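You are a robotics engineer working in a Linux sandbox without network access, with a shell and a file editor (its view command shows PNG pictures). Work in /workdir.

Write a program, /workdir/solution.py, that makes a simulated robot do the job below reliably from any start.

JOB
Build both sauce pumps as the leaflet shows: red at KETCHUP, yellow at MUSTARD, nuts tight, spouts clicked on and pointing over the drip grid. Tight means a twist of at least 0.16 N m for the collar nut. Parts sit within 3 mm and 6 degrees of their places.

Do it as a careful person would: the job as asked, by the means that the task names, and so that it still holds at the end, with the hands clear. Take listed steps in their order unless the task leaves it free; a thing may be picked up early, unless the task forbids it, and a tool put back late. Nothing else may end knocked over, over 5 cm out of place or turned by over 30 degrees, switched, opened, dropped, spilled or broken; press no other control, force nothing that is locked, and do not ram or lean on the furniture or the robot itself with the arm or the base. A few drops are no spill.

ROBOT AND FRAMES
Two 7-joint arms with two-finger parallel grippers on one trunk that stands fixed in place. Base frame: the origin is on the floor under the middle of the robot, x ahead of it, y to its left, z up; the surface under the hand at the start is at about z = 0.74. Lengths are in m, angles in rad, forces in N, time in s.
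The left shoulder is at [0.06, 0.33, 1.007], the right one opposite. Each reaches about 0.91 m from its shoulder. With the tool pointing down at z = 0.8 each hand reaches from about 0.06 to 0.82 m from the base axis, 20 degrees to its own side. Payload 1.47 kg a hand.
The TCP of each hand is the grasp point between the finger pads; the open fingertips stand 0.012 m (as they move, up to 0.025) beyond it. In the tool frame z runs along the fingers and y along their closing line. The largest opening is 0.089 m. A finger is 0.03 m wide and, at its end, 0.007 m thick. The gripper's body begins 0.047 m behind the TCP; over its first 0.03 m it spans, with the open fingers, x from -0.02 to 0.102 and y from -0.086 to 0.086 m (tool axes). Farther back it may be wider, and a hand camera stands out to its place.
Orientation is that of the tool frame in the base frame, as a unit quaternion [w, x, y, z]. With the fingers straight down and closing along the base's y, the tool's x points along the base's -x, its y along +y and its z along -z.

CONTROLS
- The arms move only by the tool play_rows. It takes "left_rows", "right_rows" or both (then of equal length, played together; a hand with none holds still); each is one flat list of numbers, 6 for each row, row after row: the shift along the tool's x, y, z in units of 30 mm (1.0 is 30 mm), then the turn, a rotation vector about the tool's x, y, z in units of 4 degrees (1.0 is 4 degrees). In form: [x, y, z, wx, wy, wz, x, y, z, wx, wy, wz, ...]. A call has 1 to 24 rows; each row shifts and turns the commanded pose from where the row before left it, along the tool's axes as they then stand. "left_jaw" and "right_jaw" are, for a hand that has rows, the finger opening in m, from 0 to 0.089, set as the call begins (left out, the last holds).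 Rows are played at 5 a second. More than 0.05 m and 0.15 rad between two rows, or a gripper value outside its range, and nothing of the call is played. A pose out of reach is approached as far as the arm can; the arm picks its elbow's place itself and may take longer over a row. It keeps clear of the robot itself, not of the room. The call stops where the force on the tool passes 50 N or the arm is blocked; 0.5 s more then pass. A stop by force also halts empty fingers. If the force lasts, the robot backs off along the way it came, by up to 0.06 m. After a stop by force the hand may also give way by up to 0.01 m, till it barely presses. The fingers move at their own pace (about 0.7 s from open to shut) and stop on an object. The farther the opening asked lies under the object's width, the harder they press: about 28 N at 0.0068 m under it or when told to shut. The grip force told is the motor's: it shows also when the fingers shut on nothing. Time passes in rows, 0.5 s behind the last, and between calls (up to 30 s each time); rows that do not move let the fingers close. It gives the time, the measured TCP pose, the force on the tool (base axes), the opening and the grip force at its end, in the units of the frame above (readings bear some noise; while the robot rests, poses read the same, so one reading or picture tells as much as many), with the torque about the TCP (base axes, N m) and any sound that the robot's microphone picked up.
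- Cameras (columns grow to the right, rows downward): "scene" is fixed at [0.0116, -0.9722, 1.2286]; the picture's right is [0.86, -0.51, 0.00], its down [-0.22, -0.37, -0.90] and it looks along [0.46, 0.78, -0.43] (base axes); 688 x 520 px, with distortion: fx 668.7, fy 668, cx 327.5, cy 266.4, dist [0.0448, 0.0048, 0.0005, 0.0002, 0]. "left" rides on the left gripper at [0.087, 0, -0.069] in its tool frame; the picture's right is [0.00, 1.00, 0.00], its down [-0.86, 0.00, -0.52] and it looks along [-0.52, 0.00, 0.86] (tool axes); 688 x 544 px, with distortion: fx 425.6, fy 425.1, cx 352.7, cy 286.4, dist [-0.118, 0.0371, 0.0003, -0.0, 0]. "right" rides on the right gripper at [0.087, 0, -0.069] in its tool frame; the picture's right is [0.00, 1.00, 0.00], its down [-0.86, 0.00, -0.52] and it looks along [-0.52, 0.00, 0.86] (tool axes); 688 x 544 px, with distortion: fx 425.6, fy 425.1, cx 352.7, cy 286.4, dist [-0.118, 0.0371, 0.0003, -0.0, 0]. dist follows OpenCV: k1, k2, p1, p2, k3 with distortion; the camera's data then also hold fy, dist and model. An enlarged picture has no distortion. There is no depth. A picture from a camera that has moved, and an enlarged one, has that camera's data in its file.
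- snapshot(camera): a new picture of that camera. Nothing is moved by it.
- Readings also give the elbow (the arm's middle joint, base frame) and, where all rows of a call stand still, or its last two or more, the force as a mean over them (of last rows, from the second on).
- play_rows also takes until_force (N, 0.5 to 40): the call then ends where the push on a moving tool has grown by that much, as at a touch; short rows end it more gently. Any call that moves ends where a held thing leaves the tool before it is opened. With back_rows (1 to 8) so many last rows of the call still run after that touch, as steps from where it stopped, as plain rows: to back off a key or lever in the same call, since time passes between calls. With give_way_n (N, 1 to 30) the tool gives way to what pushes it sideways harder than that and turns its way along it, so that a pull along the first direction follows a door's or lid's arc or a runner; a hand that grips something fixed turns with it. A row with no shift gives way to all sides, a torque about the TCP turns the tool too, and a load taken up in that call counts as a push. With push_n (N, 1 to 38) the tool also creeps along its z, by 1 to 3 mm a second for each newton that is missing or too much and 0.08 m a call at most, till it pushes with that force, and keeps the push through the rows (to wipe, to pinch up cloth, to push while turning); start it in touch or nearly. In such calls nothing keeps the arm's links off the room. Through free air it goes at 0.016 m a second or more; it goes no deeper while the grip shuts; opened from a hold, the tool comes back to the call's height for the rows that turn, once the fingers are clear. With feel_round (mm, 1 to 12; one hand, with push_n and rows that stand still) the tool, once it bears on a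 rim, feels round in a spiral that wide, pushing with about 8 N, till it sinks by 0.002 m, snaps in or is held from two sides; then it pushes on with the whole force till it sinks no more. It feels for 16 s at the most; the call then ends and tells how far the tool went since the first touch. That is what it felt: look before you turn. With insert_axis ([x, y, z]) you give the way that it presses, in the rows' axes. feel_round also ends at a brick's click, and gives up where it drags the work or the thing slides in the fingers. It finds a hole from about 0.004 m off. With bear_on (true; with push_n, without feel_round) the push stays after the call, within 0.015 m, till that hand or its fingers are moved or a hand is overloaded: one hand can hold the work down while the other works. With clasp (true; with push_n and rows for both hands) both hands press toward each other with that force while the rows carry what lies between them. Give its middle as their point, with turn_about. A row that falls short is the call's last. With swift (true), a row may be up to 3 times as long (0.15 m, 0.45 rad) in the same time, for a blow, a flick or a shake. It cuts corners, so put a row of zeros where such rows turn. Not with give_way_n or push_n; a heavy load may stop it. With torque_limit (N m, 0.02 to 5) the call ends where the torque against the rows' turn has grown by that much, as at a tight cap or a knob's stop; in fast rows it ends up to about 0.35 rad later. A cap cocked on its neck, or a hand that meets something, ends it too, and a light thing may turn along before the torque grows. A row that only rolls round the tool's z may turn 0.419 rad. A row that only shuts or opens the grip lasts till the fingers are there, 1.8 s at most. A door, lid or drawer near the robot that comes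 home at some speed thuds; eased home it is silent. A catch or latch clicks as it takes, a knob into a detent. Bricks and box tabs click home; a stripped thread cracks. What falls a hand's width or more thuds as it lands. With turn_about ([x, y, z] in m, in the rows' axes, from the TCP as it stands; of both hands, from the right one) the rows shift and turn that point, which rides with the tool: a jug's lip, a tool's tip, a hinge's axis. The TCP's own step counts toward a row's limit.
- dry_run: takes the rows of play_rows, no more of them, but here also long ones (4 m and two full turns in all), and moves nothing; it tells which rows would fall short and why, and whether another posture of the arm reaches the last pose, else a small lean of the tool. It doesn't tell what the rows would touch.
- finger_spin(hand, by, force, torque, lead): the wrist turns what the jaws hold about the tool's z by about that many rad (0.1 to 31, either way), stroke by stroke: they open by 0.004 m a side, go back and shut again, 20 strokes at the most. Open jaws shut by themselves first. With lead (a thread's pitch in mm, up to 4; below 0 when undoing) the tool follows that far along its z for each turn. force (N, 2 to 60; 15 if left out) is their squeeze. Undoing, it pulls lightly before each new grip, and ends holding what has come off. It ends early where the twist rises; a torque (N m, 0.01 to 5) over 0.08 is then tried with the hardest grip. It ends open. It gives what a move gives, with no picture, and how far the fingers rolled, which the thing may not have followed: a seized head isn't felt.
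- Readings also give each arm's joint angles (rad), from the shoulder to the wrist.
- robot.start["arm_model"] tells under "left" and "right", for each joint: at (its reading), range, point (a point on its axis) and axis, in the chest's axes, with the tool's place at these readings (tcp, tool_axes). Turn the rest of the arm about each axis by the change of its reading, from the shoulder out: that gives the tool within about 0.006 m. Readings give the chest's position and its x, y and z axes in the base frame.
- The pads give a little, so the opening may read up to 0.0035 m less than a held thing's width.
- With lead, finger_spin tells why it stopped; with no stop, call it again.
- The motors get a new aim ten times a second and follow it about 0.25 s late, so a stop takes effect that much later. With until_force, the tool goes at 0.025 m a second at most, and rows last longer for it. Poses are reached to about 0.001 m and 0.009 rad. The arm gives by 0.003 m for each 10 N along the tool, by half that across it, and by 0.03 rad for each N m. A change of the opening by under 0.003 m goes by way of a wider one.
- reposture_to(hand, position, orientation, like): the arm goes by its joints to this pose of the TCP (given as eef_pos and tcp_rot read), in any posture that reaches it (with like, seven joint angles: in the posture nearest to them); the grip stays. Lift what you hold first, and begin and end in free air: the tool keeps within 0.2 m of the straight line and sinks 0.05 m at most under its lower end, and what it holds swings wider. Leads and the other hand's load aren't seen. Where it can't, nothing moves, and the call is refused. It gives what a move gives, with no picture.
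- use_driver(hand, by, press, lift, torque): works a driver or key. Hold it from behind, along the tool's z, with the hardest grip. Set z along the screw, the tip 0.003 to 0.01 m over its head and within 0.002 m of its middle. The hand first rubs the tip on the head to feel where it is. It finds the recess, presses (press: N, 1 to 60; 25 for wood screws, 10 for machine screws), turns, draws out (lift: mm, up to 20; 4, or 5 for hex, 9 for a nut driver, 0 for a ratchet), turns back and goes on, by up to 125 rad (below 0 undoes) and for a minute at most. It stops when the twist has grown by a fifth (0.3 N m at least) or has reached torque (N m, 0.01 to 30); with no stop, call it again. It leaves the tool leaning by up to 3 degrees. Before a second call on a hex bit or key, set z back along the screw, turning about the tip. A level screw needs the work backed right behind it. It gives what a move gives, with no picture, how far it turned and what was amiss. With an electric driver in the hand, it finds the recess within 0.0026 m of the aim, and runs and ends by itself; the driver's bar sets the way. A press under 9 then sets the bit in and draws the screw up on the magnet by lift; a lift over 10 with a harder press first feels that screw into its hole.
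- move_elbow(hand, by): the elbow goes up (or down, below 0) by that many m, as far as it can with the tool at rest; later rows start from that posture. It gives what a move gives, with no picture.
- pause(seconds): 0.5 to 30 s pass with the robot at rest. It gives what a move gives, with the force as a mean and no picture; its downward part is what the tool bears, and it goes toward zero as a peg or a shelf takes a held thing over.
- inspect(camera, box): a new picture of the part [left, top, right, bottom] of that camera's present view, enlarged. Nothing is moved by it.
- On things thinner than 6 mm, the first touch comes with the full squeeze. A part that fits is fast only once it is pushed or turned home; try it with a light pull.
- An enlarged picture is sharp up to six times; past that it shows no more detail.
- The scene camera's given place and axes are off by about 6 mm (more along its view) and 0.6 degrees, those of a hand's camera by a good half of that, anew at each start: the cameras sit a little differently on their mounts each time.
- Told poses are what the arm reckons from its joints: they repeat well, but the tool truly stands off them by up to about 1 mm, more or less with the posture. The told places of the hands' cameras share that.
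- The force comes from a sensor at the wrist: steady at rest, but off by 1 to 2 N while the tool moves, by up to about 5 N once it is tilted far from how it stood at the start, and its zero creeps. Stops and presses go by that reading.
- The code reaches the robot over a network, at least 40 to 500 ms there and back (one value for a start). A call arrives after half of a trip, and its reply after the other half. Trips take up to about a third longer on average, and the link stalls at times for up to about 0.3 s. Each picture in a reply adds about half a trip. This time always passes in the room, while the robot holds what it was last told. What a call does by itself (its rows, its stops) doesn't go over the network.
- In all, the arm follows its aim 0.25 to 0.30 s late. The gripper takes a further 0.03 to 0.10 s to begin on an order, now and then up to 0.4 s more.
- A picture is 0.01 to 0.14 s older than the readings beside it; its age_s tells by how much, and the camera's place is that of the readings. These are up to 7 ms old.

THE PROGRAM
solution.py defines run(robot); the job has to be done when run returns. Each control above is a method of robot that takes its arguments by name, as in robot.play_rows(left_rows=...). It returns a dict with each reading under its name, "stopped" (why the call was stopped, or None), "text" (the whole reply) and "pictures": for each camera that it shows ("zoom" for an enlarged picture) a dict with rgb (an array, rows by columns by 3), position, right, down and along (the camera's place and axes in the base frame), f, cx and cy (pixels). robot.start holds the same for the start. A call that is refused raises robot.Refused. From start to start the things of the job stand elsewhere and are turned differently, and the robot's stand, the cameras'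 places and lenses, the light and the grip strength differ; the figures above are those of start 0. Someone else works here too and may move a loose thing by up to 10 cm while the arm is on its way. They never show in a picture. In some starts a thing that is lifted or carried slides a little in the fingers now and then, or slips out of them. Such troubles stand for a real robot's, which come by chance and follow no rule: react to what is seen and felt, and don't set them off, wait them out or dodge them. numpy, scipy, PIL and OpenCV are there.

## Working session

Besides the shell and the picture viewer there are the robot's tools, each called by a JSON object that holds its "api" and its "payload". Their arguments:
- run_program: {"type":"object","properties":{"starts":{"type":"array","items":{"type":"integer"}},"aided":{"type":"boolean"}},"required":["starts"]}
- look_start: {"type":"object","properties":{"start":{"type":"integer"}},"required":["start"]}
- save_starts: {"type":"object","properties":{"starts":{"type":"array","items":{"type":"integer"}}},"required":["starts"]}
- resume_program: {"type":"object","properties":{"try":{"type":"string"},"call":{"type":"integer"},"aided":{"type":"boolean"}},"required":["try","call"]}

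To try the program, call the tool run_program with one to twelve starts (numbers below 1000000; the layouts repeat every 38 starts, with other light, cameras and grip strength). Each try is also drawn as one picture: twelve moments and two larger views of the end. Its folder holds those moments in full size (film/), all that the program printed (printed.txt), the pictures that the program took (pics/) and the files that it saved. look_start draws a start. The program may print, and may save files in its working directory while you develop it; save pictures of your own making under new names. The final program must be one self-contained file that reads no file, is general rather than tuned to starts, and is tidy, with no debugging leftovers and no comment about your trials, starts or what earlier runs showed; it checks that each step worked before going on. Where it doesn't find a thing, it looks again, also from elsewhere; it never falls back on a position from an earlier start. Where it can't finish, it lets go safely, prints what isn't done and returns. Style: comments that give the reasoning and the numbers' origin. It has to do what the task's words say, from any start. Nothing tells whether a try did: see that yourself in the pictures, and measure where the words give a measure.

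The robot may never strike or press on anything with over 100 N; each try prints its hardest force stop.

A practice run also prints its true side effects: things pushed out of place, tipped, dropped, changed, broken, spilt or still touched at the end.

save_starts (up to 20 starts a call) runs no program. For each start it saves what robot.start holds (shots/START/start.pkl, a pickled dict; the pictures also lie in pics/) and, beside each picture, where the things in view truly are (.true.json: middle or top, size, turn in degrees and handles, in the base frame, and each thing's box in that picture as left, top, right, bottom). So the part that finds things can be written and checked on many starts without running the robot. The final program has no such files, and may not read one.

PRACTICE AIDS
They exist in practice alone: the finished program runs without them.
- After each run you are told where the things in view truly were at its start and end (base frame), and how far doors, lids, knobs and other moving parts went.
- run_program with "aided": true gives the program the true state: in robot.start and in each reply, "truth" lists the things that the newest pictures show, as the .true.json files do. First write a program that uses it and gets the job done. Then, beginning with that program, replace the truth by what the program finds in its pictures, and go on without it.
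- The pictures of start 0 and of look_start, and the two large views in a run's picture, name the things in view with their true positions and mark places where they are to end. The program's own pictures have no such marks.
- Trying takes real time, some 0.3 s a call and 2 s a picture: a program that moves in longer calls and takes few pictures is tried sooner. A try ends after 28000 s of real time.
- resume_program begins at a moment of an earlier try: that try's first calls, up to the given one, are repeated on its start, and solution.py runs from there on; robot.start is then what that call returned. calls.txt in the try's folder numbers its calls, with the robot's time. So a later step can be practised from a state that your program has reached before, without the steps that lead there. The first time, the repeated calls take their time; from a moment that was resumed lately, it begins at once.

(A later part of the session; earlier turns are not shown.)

```bash
cd /workdir; wc -l src/*.py; cat dev/mk.sh; cat src/a_base.py src/b_shapes.py
```

```text
  142 src/a_base.py
  167 src/b_shapes.py
  186 src/c_vision.py
  105 src/d_plan.py
  226 src/e_bench.py
  213 src/f_hand.py
  152 src/g_planner.py
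  217 src/h_work.py
  433 src/i_job.py
 1841 total
#!/bin/bash
# mk.sh [resume-state-path] [experiment-file] | final
cd /workdir
if [ "$1" = final ]; then cat src/*.py | grep -v '#DBG$' > solution.py
else cat src/*.py $2 > solution.py; [ -n "$1" ] && sed -i "s|^RESUME = None|RESUME = '/workdir/$1'|" solution.py; fi
python3 -m py_compile solution.py && wc -l solution.py
"""Builds the two sauce pumps in the leaflet's order.

The hand cameras survey the table and are calibrated on a jar.  Every part is then
measured from close by, gripped where the hand has room, measured again in the fingers
and lowered onto its measured seat under a force guard.  A last look checks the seat.
Lengths are in metres, save in the tables of shapes and grips, which are in millimetres.
"""
from collections import namedtuple
from copy import copy
from itertools import product

import cv2
import numpy as np
from scipy.fft import fft2, ifft2
from scipy.ndimage import gaussian_filter1d
from scipy.optimize import least_squares
from scipy.spatial.transform import Rotation
import pickle, time, traceback  #DBG
LOG = open('log.txt', 'w')  #DBG
np.set_printoptions(precision=4, suppress=True, linewidth=220)  #DBG
def log(*a): print(*a, file=LOG, flush=True)  #DBG
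CALLS, TRUTH, SHOTS, T0 = [0], [], [], time.time()  #DBG
def trace(H, control, arguments, r):  #DBG
    CALLS[0] += 1  #DBG
    if 'truth' in r: TRUTH[:] = r['truth']  #DBG
    more = [l[:110] for l in r['text'].split('\n') if l and not l.startswith(('left_', 'right_', 'chest', 't:')) and 'joints allow' not in l and 'picture' not in l]  #DBG
    opts = {k: (len(v) // 6 if k.endswith('rows') else np.round(v, 4).tolist()) for k, v in arguments.items() if k not in ('hand', 'position', 'orientation', 'like', 'camera', 'box', 'seconds', 'insert_axis')}  #DBG
    if control not in ('pause', 'snapshot', 'inspect') or more: log(f"    c{CALLS[0]} {r['t']:.1f} {H.side[0]} {control[:4]}", ' '.join(f"{k.split('_')[-1]}={v}" for k, v in opts.items()), H.pose, f'w{H.width*1e3:.1f} f', H.force.round(1), f'mz{H.moment[2]:.2f} q3={H.joints[2]:.1f} q7={H.joints[6]:.1f}', *more)  #DBG
def keep(H, view, picture):  #DBG
    view.number = CALLS[0]; SHOTS.append(dict(call=CALLS[0], side=H.side, mount=H.mount.copy(), tool=(H.pose.p, H.pose.R, H.width), truth=list(TRUTH)))  #DBG
    pickle.dump(SHOTS, open('shots.pkl', 'wb'))  #DBG
def note(**k):  #DBG
    SHOTS[-1].update({a: (b.p, b.R) if isinstance(b, Pose) else b for a, b in k.items()}); pickle.dump(SHOTS, open('shots.pkl', 'wb'))  #DBG
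def versus(thing, pose=None):  #DBG
    pose = pose or thing.pose; c = pose @ ((thing.shape.corners.min(0) + thing.shape.corners.max(0)) / 2)  #DBG
    T = [t for t in TRUTH if {'lid': 'pump lid', 'ring': 'portion'}.get(thing.kind, thing.kind) in t['name']]  #DBG
    if not T: return ''  #DBG
    t = min(T, key=lambda t: np.linalg.norm(t['centre'] - c))  #DBG
    return f"TRUTH {((t['centre'] - c) * 1e3).round(1)} y{t['yaw']:.0f} t{t.get('tilt', 0):.0f}"  #DBG

LENIENT = False  #DBG
def truth_off(thing, pose):  #DBG
    c = pose @ ((thing.shape.corners.min(0) + thing.shape.corners.max(0)) / 2)  #DBG
    T = [t['centre'] - c for t in TRUTH if {'lid': 'pump lid', 'ring': 'portion'}.get(thing.kind, thing.kind) in t['name']]  #DBG
    return min(T, key=np.linalg.norm) if T else None  #DBG
MM = 0.001
UP = np.array([0.0, 0.0, 1.0])
TABLE = 0.740               # the table's top, from the task
TRAY_FLOOR = TABLE + 0.004  # the trays are 4 mm thick


class Setback(Exception):
    """A step did not work; the hand is free to try it again."""


class Refusal(Setback):
    """The robot would not make a move."""


class Slip(Setback):
    """A part left the fingers."""


# ---------------------------------------------------------------- geometry

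def turn(vector):
    return cv2.Rodrigues(np.asarray(vector, float))[0]


def rotvec(R):
    return Rotation.from_matrix(R).as_rotvec()


def wrap(angle):
    return (angle + np.pi) % (2 * np.pi) - np.pi


def unit(v):
    return v / (np.linalg.norm(v, axis=-1, keepdims=True) + 1e-12)


def level(angle):
    """The horizontal unit vector (or vectors) of a compass angle."""
    return np.stack([np.cos(angle), np.sin(angle), np.zeros_like(angle)], -1)


def compass(v):
    return np.arctan2(v[1], v[0])


def apart(a, b):
    """Distance as seen from above."""
    return np.linalg.norm((a - b)[..., :2], axis=-1)


def lattice(xs, ys, zs):
    return np.stack(np.meshgrid(xs, ys, zs, indexing='ij'), -1).reshape(-1, 3)


def spread(half, step):
    """Evenly spaced numbers from -half to half, 0 among them."""
    n = int(np.ceil(half / step))
    return np.arange(-n, n + 1) * step


def aim(heading, tilt=0.0):
    """Tool axes with the camera's side toward heading and the fingers leaning that way by
    tilt.  The closing line stays level, so the pads stay upright at any tilt."""
    c, s = np.cos(tilt), np.sin(tilt)
    return turn(heading * UP) @ np.array([[c, 0, s], [0, -1, 0], [s, 0, -c]])


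class Pose:
    """Position p and axes R of a frame.  pose @ x maps a pose or points out of that frame."""

    def __init__(self, p=(0, 0, 0), R=np.eye(3)):
        self.p, self.R = np.array(p, float), R

    def __matmul__(self, other):
        if isinstance(other, Pose):
            return Pose(self @ other.p, self.R @ other.R)
        return np.asarray(other) @ self.R.T + self.p

    def inverse(self):
        return Pose(-self.R.T @ self.p, self.R.T)

    def shifted(self, by):
        return Pose(self.p + by, self.R)

    def at_height(self, z):
        return Pose([self.p[0], self.p[1], z], self.R)

    def turned(self, vector, about):
        R = turn(vector)
        return Pose(about + R @ (self.p - about), R @ self.R)

    @property
    def yaw(self):
        return compass(self.R[:, 0])

    def __repr__(self): return f'[{self.p[0]*1e3:.1f} {self.p[1]*1e3:.1f} {self.p[2]*1e3:.1f} y{np.degrees(self.yaw):.1f} t{np.degrees(np.arccos(min(1,abs(self.R[2,2])))):.1f}]'  #DBG


# ---------------------------------------------------------------- shapes

class Solid:
    """A block, or a drum about its own z, given by its middle's pose and its half sizes."""

    def __init__(self, pose, half, is_round):
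        self.pose, self.half, self.is_round = pose, np.array(half, float), is_round

    def corners(self, margin=0.0):
        a, b, c = self.half + margin
        if not self.is_round:
            return self.pose @ lattice([-a, a], [-b, b], [-c, c])
        rim = a * level(np.arange(16) * np.pi / 8)
        return self.pose @ np.r_[rim - c * UP, rim + c * UP]

    def cloud(self):
        """Points on its surface, about 12 mm apart."""
        points = lattice(*[np.linspace(-h, h, int(h / 0.006) + 2) for h in self.half])
        points = points[(np.abs(points) >= self.half - 1e-9).any(1)]
        if self.is_round:
            points[:, :2] *= self.half[0] / np.maximum(np.hypot(points[:, :1], points[:, 1:2]), self.half[0])
        return self.pose @ points

    def hides(self, points, eye):
        """Whether the lines of sight cross the solid, shrunk so that it spares its own edges."""
        P = self.pose.inverse() @ points
        d = self.pose.inverse() @ eye - P + 1e-12
        half = self.half - 0.0005
        ends = np.sort([(-half - P) / d, (half - P) / d], axis=0)
        first, last = np.maximum(ends[0].max(1), 0), ends[1].min(1)
        if self.is_round:
            dd, pd, pp = ((u[:, :2] * v[:, :2]).sum(1) for u, v in ((d, d), (P, d), (P, P)))
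            root = np.sqrt(np.maximum(pd * pd - dd * (pp - half[0] ** 2), 0))
            first, last = np.maximum(first, (-pd - root) / dd), np.minimum(last, (-pd + root) / dd)
        return first < last

    def flanks(self, eye):
        """The two lines along which a drum's side meets its background."""
        r, _, c = self.half
        local = self.pose.inverse() @ eye
        opening = np.arccos(r / max(np.hypot(local[0], local[1]), r))
        feet = r * level(compass(local) + np.array([-opening, opening]))
        return np.concatenate([line(self.pose @ (f - c * UP) / MM, self.pose @ (f + c * UP) / MM) for f in feet])


def drum(radius, low, high, x=0.0, y=0.0):
    middle = np.array([x, y, (low + high) / 2])
    return Solid(Pose(middle * MM), np.array([radius, radius, (high - low) / 2]) * MM, True)


def block(xs, ys, zs):
    spans = np.array([xs, ys, zs]) * MM
    return Solid(Pose(spans.mean(1)), np.ptp(spans, axis=1) / 2, False)


def pipe(radius, start, end, height):
    """A drum that lies along x."""
    middle = np.array([(start + end) / 2, 0, height]) * MM
    return Solid(Pose(middle, turn([0, np.pi / 2, 0])), np.array([radius, radius, (end - start) / 2]) * MM, True)


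# An edge is an array of rows [point, direction], about 1.2 mm apart on small parts.

def line(a, b):
    a, b = np.array(a) * MM, np.array(b) * MM
    n = int(np.clip(np.linalg.norm(b - a) / 0.0015, 3, 50))
    return np.c_[a + np.outer((np.arange(n) + 0.5) / n, b - a), np.tile(unit(b - a), (n, 1))]


def circle(radius, height, x=0.0, y=0.0):
    n = int(np.clip(2 * np.pi * radius / 1.2, 32, 120))
    out = level(np.arange(n) * 2 * np.pi / n)
    return np.c_[(radius * out + [x, y, height]) * MM, np.cross(UP, out)]


def frame(xs, ys, height, corner=0.0):
    """A level rectangle, less its rounded corners."""
    (x0, x1), (y0, y1) = xs, ys
    return np.concatenate([line((x0 + corner, y, height), (x1 - corner, y, height)) for y in ys]
                          + [line((x, y0 + corner, height), (x, y1 - corner, height)) for x in xs])


class Shape:
    """A thing in its own frame: origin under the middle of its foot, z up when it stands.
    flanks are the drums whose sides show as edges; colour is what the points of skin show."""

    def __init__(self, solids, edges, flanks=(), colour=None, skin=()):
        self.solids, self.edges, self.flanks = solids, edges, flanks
        self.colour, self.skin = colour, skin
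        self.corners = np.concatenate([s.corners() for s in solids])
        self.height = self.corners[:, 2].max()
        self.radius = solids[0].half[0] if solids[0].is_round else solids[0].half[:2].min()

    def visible(self, rows, eye):
        return rows[~np.any([s.hides(rows[:, :3], eye) for s in self.solids], axis=0)]

    def outline(self, pose, eye):
        """The edges that show from the eye, in the base frame."""
        eye = pose.inverse() @ eye
        rows = self.visible(np.concatenate(self.edges + [s.flanks(eye) for s in self.flanks]), eye)
        return np.c_[pose @ rows[:, :3], rows[:, 3:] @ pose.R.T]


class MirrorBall(Shape):
    def outline(self, pose, eye):
        """Its rim is faint, as it mirrors the table; the mirrored horizon is its strong edge."""
        middle = pose @ (self.radius * UP)
        sight = unit(eye - middle)
        round_about = level(np.arange(40) * np.pi / 20)
        rim = unit(round_about - np.outer(round_about @ sight, sight))
        horizon = unit(round_about + sight)
        return np.concatenate([np.c_[middle + self.radius * n, unit(np.roll(n, -1, 0) - np.roll(n, 1, 0))]
                               for n in (rim, horizon)])


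# Sizes were measured in enlarged pictures and by the gripper's opening.
WELL_X, WELL_Y, RECESS_Y = 60, 30, -59.5  # in the stand, whose front is toward its -y
SLAT_PITCH = 14


def tray(side):
    """A tray with its row of holders, which runs either way (side 1 or -1), or bare (0)."""
    holders = [(19.5, 16, 85), (15.5, 16, 28), (7.3, 16, -30), (7.6, 11, -85)] if side else []
    rims = ([block((-130, 130), (k * 166.5, k * 170), (0, 14.5)) for k in (-1, 1)]
            + [block((k * 126.5, k * 130), (-170, 170), (0, 14.5)) for k in (-1, 1)]
            + [drum(9, 0, 14.5, x, y) for x in (-128, 128) for y in (-168, 168)])  # the rounded corners
    return Shape(rims + [drum(r, 4, h, side * x, 10) for r, h, x in holders],
                 [frame((-129.7, 129.7), (-169.2, 169.2), 14, 18)] + [circle(r, h, side * x, 10)[::3] for r, h, x in holders],
                 colour='teal', skin=[frame((-120, 120), (-160, 160), 4)])


SHAPES = {
    'tray': tray(0),
    'stand': Shape([block((-122, 122), (-30, 92), (0, 65.6)), block((-122, 122), (-92, -30), (0, 8)),
                    block((-90, 90), (-92, -89), (8, 14.5))]
                   + [block((k * 87, k * 90), (-92, -30), (8, 14.5)) for k in (-1, 1)],
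                   [circle(47.5, 65.6, -WELL_X, WELL_Y), circle(47.5, 65.6, WELL_X, WELL_Y),
                    frame((-122, 122), (-30, 92), 65.6), frame((-122, 122), (-92, 92), 8),
                    frame((-87, 87), (-89, 0), 14.5), frame((-90, 90), (-92, 0), 14.5)]),
    'grid': Shape([block((-85, 85), (-27.3, 27.3), (0, 16))],
                  [frame((-84.6, 84.6), (-26.9, 26.9), height, 7) for height in (1.2, 17.5)]
                  + [frame((-82.5, 82.5), (-25.3, 25.3), 17.5, 4)]
                  + [line((x + side, -18, 15.7), (x + side, 18, 15.7))[::2]
                     for x in np.arange(-5, 6) * SLAT_PITCH for side in (-1.6, 1.6)],
                  colour='dark', skin=[frame((-77, 77), (-15, 15), 16)]),
    'jar': Shape([drum(46.4, 0, 100)], [circle(46.45, 100), circle(43.85, 100)], [drum(46.5, 5, 98)],
                 'sauce', [circle(45.1, 100), circle(46.4, 70)]),
    'lid': Shape([drum(47.5, 7, 10), drum(22.8, 10, 22), drum(42, 0, 7)],
                 [circle(47.4, 10), circle(22.3, 22), circle(16.8, 22)], colour='pale', skin=[circle(36, 10)]),
    'cylinder': Shape([drum(21, 93, 97.7), drum(15.4, 1, 93), drum(16, 98, 110.4)],
                      [circle(15, 112), circle(13.5, 112), circle(12.5, 110.5), circle(16, 110), circle(21, 97.3),
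                       circle(15.4, 1.5)], [drum(15.5, 2, 93)],
                      'pale', [circle(18.5, 98), circle(15, 50)]),
    'ball': MirrorBall([drum(8, 0, 16)], [], colour='mirror', skin=[circle(3, 16)]),
    'spring': Shape([drum(11.3, 0, 54)], [circle(11.3, 54), circle(9.7, 54), circle(11.3, 1)], [drum(11.2, 2, 53)]),
    'plunger': Shape([drum(12, 0, 14), drum(6, 14, 100)],
                     [circle(4.8, 100), circle(6, 98.6), circle(6, 88), circle(12, 14)], [drum(6, 16, 98)],
                     'sauce', [circle(2.5, 100), circle(6, 94), circle(9.5, 14)]),
    'nut': Shape([drum(22, 0, 19)], [circle(21.5, 19), circle(7.3, 19), circle(21.9, 0.3)], colour='dark',
                 skin=[circle(14, 19), circle(22, 10)]),
    'ring': Shape([drum(11, 0, 14)], [circle(10.7, 14), circle(6.6, 14), circle(10.9, 0.3)], [drum(10.9, 1, 13)],
                  'blue', [circle(8.8, 14), circle(11, 7)]),
    'spout': Shape([drum(16.9, 0, 29.8), pipe(4.65, 15, 84, 20.25)], [circle(15, 30), circle(17, 28), circle(17, 0.3)],
                   [drum(17, 1, 27), pipe(4.65, 18, 78, 20.25)], 'sauce', [circle(9, 30), circle(17, 13)]),
}
```

```bash
cd /workdir; cat src/c_vision.py src/d_plan.py
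```

```text
# ---------------------------------------------------------------- pictures

CAMERA = np.array([0.087, 0.0, -0.069])  # the hand camera's place in the tool frame
CAMERA_TILT = 0.545                      # the tool's tilt at which that camera looks straight down


def fingertip(width):
    """How far the fingertips stand beyond the TCP: they swing on 55 mm links, from 12 mm
    when open to 25 mm when shut."""
    return np.sqrt(0.055 ** 2 - (width / 2 - 0.0089) ** 2) - 0.0296


def finger_solids(width):
    """Both fingers in the tool frame; each thickens in steps from its 7 mm tip."""
    tip, half = fingertip(width) / MM, width / 2 / MM
    steps = ((0, 7, -12, 0), (0, 14, -42, -10), (0, 24, -60, -38), (5, 42, -75, -52))
    return [block((-15, 15), (side * (half + inner), side * (half + outer)), (tip + back, tip + front))
            for side in (-1, 1) for inner, outer, back, front in steps]


class View:
    """A picture with its camera.  mount corrects the camera's told pose, in its own axes."""

    def __init__(self, picture, mount):
        self.rgb = picture['rgb']
        # The table and the steel are grey, so their tint is the camera's colour cast.
        coarse = self.rgb[::8, ::8].reshape(-1, 3).astype(np.float32)
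        grey = coarse[is_colour('pale', coarse) & (coarse.max(1) < 250)]
        self.balance = np.median(grey.mean(1, keepdims=True) / grey, axis=0) if len(grey) > 200 else 1.0
        self.told = Pose(picture['position'], np.c_[picture['right'], picture['down'], picture['along']])
        self.focal = np.array([picture['f'], picture.get('fy', picture['f'])])
        self.centre = np.array([picture['cx'], picture['cy']])
        self.distortion = picture.get('dist', np.zeros(5))
        self.clear = np.full(self.rgb.shape[:2], 255, np.uint8)
        self.remount(mount)

    def remount(self, mount):
        self.camera = self.told @ Pose(mount[:3], turn(mount[3:]))
        self.eye = self.camera.p

    def cover(self, solids, pose, margin=0.002):
        """Leave out the pixels behind these solids."""
        for solid in solids:
            pixels = self.project(pose @ solid.corners(margin)).round().astype(np.int32)
            cv2.fillConvexPoly(self.clear, cv2.convexHull(pixels), 0)

    def project(self, points):
        local = (points - self.eye) @ self.camera.R
        depth = np.maximum(local[..., 2], 0.002)
        x, y = local[..., 0] / depth, local[..., 1] / depth
        r2 = np.minimum(x * x + y * y, 2.0)  # the lens model folds back far outside the picture
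        k1, k2, p1, p2, _ = self.distortion
        gain = 1 + k1 * r2 + k2 * r2 * r2
        return np.stack([x * gain + 2 * p1 * x * y + p2 * (r2 + 2 * x * x),
                         y * gain + p1 * (r2 + 2 * y * y) + 2 * p2 * x * y], -1) * self.focal + self.centre

    def rays(self, pixels):
        lens = np.array([[self.focal[0], 0, self.centre[0]], [0, self.focal[1], self.centre[1]], [0, 0, 1]])
        xy = cv2.undistortPoints(np.array(pixels, float)[:, None], lens, np.array(self.distortion, float))[:, 0]
        return unit(np.c_[xy, np.ones(len(xy))]) @ self.camera.R.T

    def sample(self, pixels):
        """Colours at a 2-d array of pixels, and whether they are in clear view."""
        pixels = pixels.astype(np.float32)
        return (cv2.remap(self.rgb, pixels, None, cv2.INTER_LINEAR).astype(np.float32),
                cv2.remap(self.clear, pixels, None, cv2.INTER_LINEAR) > 250)

    def colours(self, points):
        rgb, clear = self.sample(self.project(points)[None])
        return rgb[clear] * self.balance

    def pixel(self, point):
        """A pixel's size at that point."""
        return np.linalg.norm(point - self.eye) / self.focal[0]

    def across(self, edges):
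        """Pixels of the edges' points, and the unit vectors across the edges there."""
        pixels = self.project(edges[:, :3])
        along = unit(self.project(edges[:, :3] + 1e-4 * edges[:, 3:]) - pixels)
        return pixels, np.c_[-along[:, 1], along[:, 0]]


def is_colour(name, rgb):
    """Classes wide enough for the cameras' colour casts and exposures."""
    if rgb.size == 0:
        return np.zeros(rgb.shape[:-1], bool)
    hsv = cv2.cvtColor(rgb.reshape(1, -1, 3).astype(np.float32), cv2.COLOR_RGB2HSV)
    hue, strength, value = np.moveaxis(hsv.reshape(rgb.shape), -1, 0)
    red = ((hue < 12) | (hue > 340)) & (strength > 0.42)
    yellow = (hue > 35) & (hue < 65) & (strength > 0.45)
    teal = (hue > 145) & (hue < 205) & (strength > 0.18)
    return {'red': red, 'yellow': yellow, 'sauce': red | yellow, 'teal': teal,
            'blue': (hue > 205) & (hue < 245) & (strength > 0.4),
            'dark': (value < 125) & ((strength < 0.3) | (value < 45)),
            'pale': (value > 100) & (strength < 0.25) & ~teal,
            'mirror': (value > 60) & (strength < 0.45) & ~teal}[name]


def edge_field(rgb, clear):
    """Edge directions as doubled angles (two channels).  Every clear edge counts about 1,
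    however strong; the grain, under 5 grey levels a pixel, counts little."""
    rgb = cv2.GaussianBlur(rgb, (0, 0), 0.7)
    down, right = cv2.Sobel(rgb, -1, 0, 1, scale=0.125), cv2.Sobel(rgb, -1, 1, 0, scale=0.125)
    dd, rr, dr = (cv2.transform(a * b, np.ones((1, 3))) for a, b in ((down, down), (right, right), (down, right)))
    weight = cv2.erode(clear.astype(np.uint8), np.ones((5, 5), np.uint8)) / (dd + rr + 25)
    return np.stack([(dd - rr) * weight, 2 * dr * weight], -1)


def doubled(down, right):
    return np.stack([down * down - right * right, 2 * down * right], -1)


def scan(views, shape, poses, shifts, step):
    """Of all these poses, each with all these shifts, the one whose outline fits best."""
    scores = np.zeros((len(poses), len(shifts)))
    for view in views:
        scale = min(1.0, view.pixel(poses[0].p) / (0.7 * step))  # edges as broad as the step
        small = [cv2.resize(a, None, fx=scale, fy=scale, interpolation=cv2.INTER_AREA) for a in (view.rgb, view.clear)]
        field = edge_field(small[0].astype(np.float32), small[1] > 250)
        for score, pose in zip(scores, poses):
            edges = shape.outline(pose, view.eye)
            edges = edges[::len(edges) // 200 + 1]
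            normal = view.across(edges)[1]
            pixels = (view.project(shifts[:, None] + edges[:, :3]) + 0.5) * scale - 0.5
            seen = cv2.remap(field, pixels.astype(np.float32), None, cv2.INTER_LINEAR)
            score += (seen * doubled(normal[:, 1], normal[:, 0])).sum(2).mean(1)
    i, j = np.unravel_index(scores.argmax(), scores.shape)
    return poses[i].shifted(shifts[j])


def find_edges(view, edges, span):
    """Search span pixels to both sides of each edge point for the picture's own edge.
    Gives its pixels, the normals, where one was found, and where the view is clear."""
    pixels, normal = view.across(edges)
    steps = np.arange(-span - 2.5, span + 2.6, 0.5)
    along = np.c_[normal[:, 1], -normal[:, 0]]
    strips = [view.sample((pixels + side * along)[:, None] + steps[:, None] * normal[:, None]) for side in (-1, 0, 1)]
    clear = np.all([s[1] for s in strips], axis=(0, 2))
    slope = 2 * np.linalg.norm(gaussian_filter1d(np.mean([s[0] for s in strips], 0), 1.4, axis=1, order=1), axis=2)
    inner, at = slope[:, 1:-1], steps[1:-1]
    peak = (inner > slope[:, :-2]) & (inner >= slope[:, 2:]) & (np.abs(at) <= span) & (inner > 3.0)
    best = 1 + (peak * np.sqrt(inner) * np.exp(-(at / span) ** 2)).argmax(1)
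    a, b, c = (slope[np.arange(len(slope)), best + k] for k in (-1, 0, 1))
    offset = np.clip(steps[best] + 0.25 * (a - c) / np.minimum(a - 2 * b + c, -1e-6), -span, span)
    return pixels + offset[:, None] * normal, normal, clear & peak.any(1), clear


def fit(views, shape, pose, leeway, pivot=None):
    """Refine a pose until its outline lies on the pictures' edges.  leeway says how far it
    may well be off: three shifts and three turns, in the frame pivot.  Gives the pose and,
    for each view, the share of the outline that was found within a pixel or 0.3 mm."""
    pivot = pivot or Pose(pose.p)
    local, x, firmness = pivot.inverse() @ pose, np.zeros(6), 1 / (np.array(leeway) + 1e-7) ** 2
    for span in (4, 3, 2, 2, 2):
        normal_matrix, pull, shares = np.diag(firmness), -firmness * x, []
        for view in views:
            edges = shape.outline(pose, view.eye)
            found, normal, hit, clear = find_edges(view, edges, span)
            points = edges[:, :3]
            pixels = view.project(points)
            miss = ((found - pixels) * normal).sum(1)
            motions = list(pivot.R.T) + [np.cross(axis, points - pivot.p) for axis in pivot.R.T]
            J = np.stack([((view.project(points + 1e-5 * m) - pixels) * normal).sum(1) for m in motions], 1) / 1e-5
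            weight = hit / (1 + (miss / (0.3 * span)) ** 2)
            normal_matrix, pull = normal_matrix + J.T @ (J * weight[:, None]), pull + J.T @ (weight * miss)
            close = np.abs(miss) < max(1, 0.0003 / view.pixel(points.mean(0)))
            shares.append((hit & close).sum() / max(clear.sum(), 0.5 * len(clear)))
        x = x + np.linalg.solve(normal_matrix, pull)
        pose = pivot @ Pose(x[:3], turn(x[3:])) @ local
    return pose, np.array(shares)



class Likeness:
    """The edges of a held part just where one picture showed them.  pose fits the shape to
    that picture; known is where the part was, and the frame in which they are kept."""

    def __init__(self, view, shape, pose, known):
        edges = shape.outline(pose, view.eye)
        found, _, hit, _ = find_edges(view, edges, 3)
        points = view.eye + view.rays(found) * np.linalg.norm(edges[:, :3] - view.eye, axis=1, keepdims=True)
        self.rows = np.c_[known.inverse() @ points, edges[:, 3:] @ known.R][hit]

    def outline(self, pose, eye):
        return np.c_[pose @ self.rows[:, :3], self.rows[:, 3:] @ pose.R.T]

class Plan:
    """Many pictures laid onto level planes and merged: only what lies in a plane comes out
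    sharp there.  Rows run along x and columns along y, from the corner low to high."""

    def __init__(self, views, low, high, step):
        self.views, self.low, self.step = views, np.array(low[:2]), step
        self.size = [cv2.getOptimalDFTSize(int(n)) for n in (np.array(high[:2]) - self.low) / step]
        self.spectra = {}

    def point(self, cell, z=TABLE):
        return np.r_[self.low + np.array(cell) * self.step, z]

    def cell(self, points):
        return ((points[..., :2] - self.low) / self.step).round().astype(int)

    def merged(self, z):
        """The views' mean edge field in a plane; the steeper a view, the more it counts."""
        total, weights = np.zeros(self.size, np.complex64), np.full(self.size, 0.02, np.float32)
        for view in self.views:
            first = np.maximum(self.cell(view.eye - 0.33), 0)
            count = (np.minimum(self.cell(view.eye + 0.33), self.size) - first) // 4
            if count.min() < 2:
                continue
            # Projecting every fourth cell and interpolating is as exact and much faster.
            xs, ys = (self.low[k] + (first[k] + 1.5 + 4 * np.arange(count[k])) * self.step for k in (0, 1))
            points = lattice(xs, ys, [z]).reshape(*count, 3)
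            steep = np.exp(-(apart(points, view.eye) / 0.22) ** 2)
            fine = cv2.resize(np.dstack([view.project(points), steep]).astype(np.float32), None, fx=4, fy=4)
            rgb, clear = view.sample(fine[..., :2])
            window = np.s_[first[0]:first[0] + 4 * count[0], first[1]:first[1] + 4 * count[1]]
            total[window] += edge_field(rgb, clear).view(np.complex64)[..., 0] * fine[..., 2] * clear
            weights[window] += fine[..., 2] * clear
        return total / weights

    def spectrum(self, layer):
        """The Fourier transform of the merged edges in one of the planes, 4 mm apart."""
        if layer not in self.spectra:
            self.spectra[layer] = fft2(self.merged(TABLE + 0.002 + 0.004 * layer))
        return self.spectra[layer]

    def score(self, shape, pose):
        """For every cell, how well the shape's outline from above fits there, in that pose."""
        edges = shape.outline(pose, pose.p + 0.45 * UP)
        edges = edges[np.abs(edges[:, 5]) < 0.7]
        cells = ((edges[:, :2] - pose.p[:2]) / self.step).round().astype(int)
        normals = doubled(edges[:, 4], -edges[:, 3]) @ [1, 1j]
        layers, total = ((edges[:, 2] - TABLE - 0.002) / 0.004).round(), 0
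        for layer in np.unique(layers):
            template = np.zeros(self.size, np.complex64)
            np.add.at(template, tuple(cells[layers == layer].T), normals[layers == layer])
            total = total + self.spectrum(layer) * fft2(template).conj()
        return ifft2(total).real / len(edges)

    def peaks(self, score, count):
        """The cells of the highest local maxima."""
        cells = np.argwhere((score >= cv2.dilate(score, np.ones((15, 15), np.uint8))) & (score > 0.05))
        return cells[np.argsort(-score[tuple(cells.T)])[:count]]


def sight_jars(views):
    """Where single pictures show a jar of each colour best; good to about 8 mm."""
    shape, best = SHAPES['jar'], {}
    for view in views:
        plan = Plan([view], view.eye - 0.25, view.eye + 0.25, 0.0024)
        score = plan.score(shape, Pose([0, 0, TABLE + 0.002]))
        for cell in plan.peaks(score, 3):
            pose = Pose(plan.point(cell, TABLE + 0.002))
            colour, merit = colour_of([view], shape, pose, 0.4), score[tuple(cell)] - apart(pose.p, view.eye)
            if colour and merit > best.get(colour, (0.1,))[0]:
                best[colour] = merit, pose
    log('jars', best)  #DBG
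    return [pose for _, pose in best.values()]


def calibrate(near, far, jar):
    """The camera's true seat on the hand, from views of one jar.  The near views differ by
    a roll of the wrist alone; in the far ones the arm's own error of up to 1 mm is allowed for.
    Gives the mount and the share of the jar's outline that it explains in the near views."""
    shape, sightings = SHAPES['jar'], []
    for view in near + far:
        shifts = lattice(spread(0.014, 0.002), spread(0.014, 0.002), spread(0.012, 0.004))
        pose = scan([view], shape, [jar], shifts, 0.002)
        pose = scan([view], shape, [pose], lattice(*[spread(0.002, 0.0005)] * 2, spread(0.004, 0.001)), 0.0005)
        pose, share = fit([view], shape, pose, [0.01, 0.01, 0.005, 0, 0, 0])
        edges = shape.outline(pose, view.eye)
        found, normal, hit, _ = find_edges(view, edges, 1.5)
        if share[0] > 0.5:
            sightings.append((view, edges[hit, :3] - pose.p + jar.p, found[hit], normal[hit]))
    if sum(s[0] in near for s in sightings) < len(near):
        return np.zeros(6), 0.0
    slack = np.repeat([0.00015 if s[0] in near else 0.0006 for s in sightings], 3)

    def misses(x):
        mount, foot, shifts = x[:6] * MM, np.r_[x[6:8], 0] * MM, x[8:] * MM
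        out = []
        for (view, points, found, normal), shift in zip(sightings, shifts.reshape(-1, 3)):
            view.remount(mount)
            out.append(((view.project(points + foot + shift) - found) * normal).sum(1))
        return np.concatenate(out + [mount / 0.006, shifts / slack])  # 6 mm and 6 mrad, as told

    best = least_squares(misses, np.zeros(8 + len(slack)))
    count = sum(len(s[1]) for s in sightings if s[0] in near)
    return best.x[:6] * MM, np.mean(np.abs(best.fun[:count]) < 1) * (np.abs(best.x[8:8 + 3 * len(near)]).max() < 1)
```

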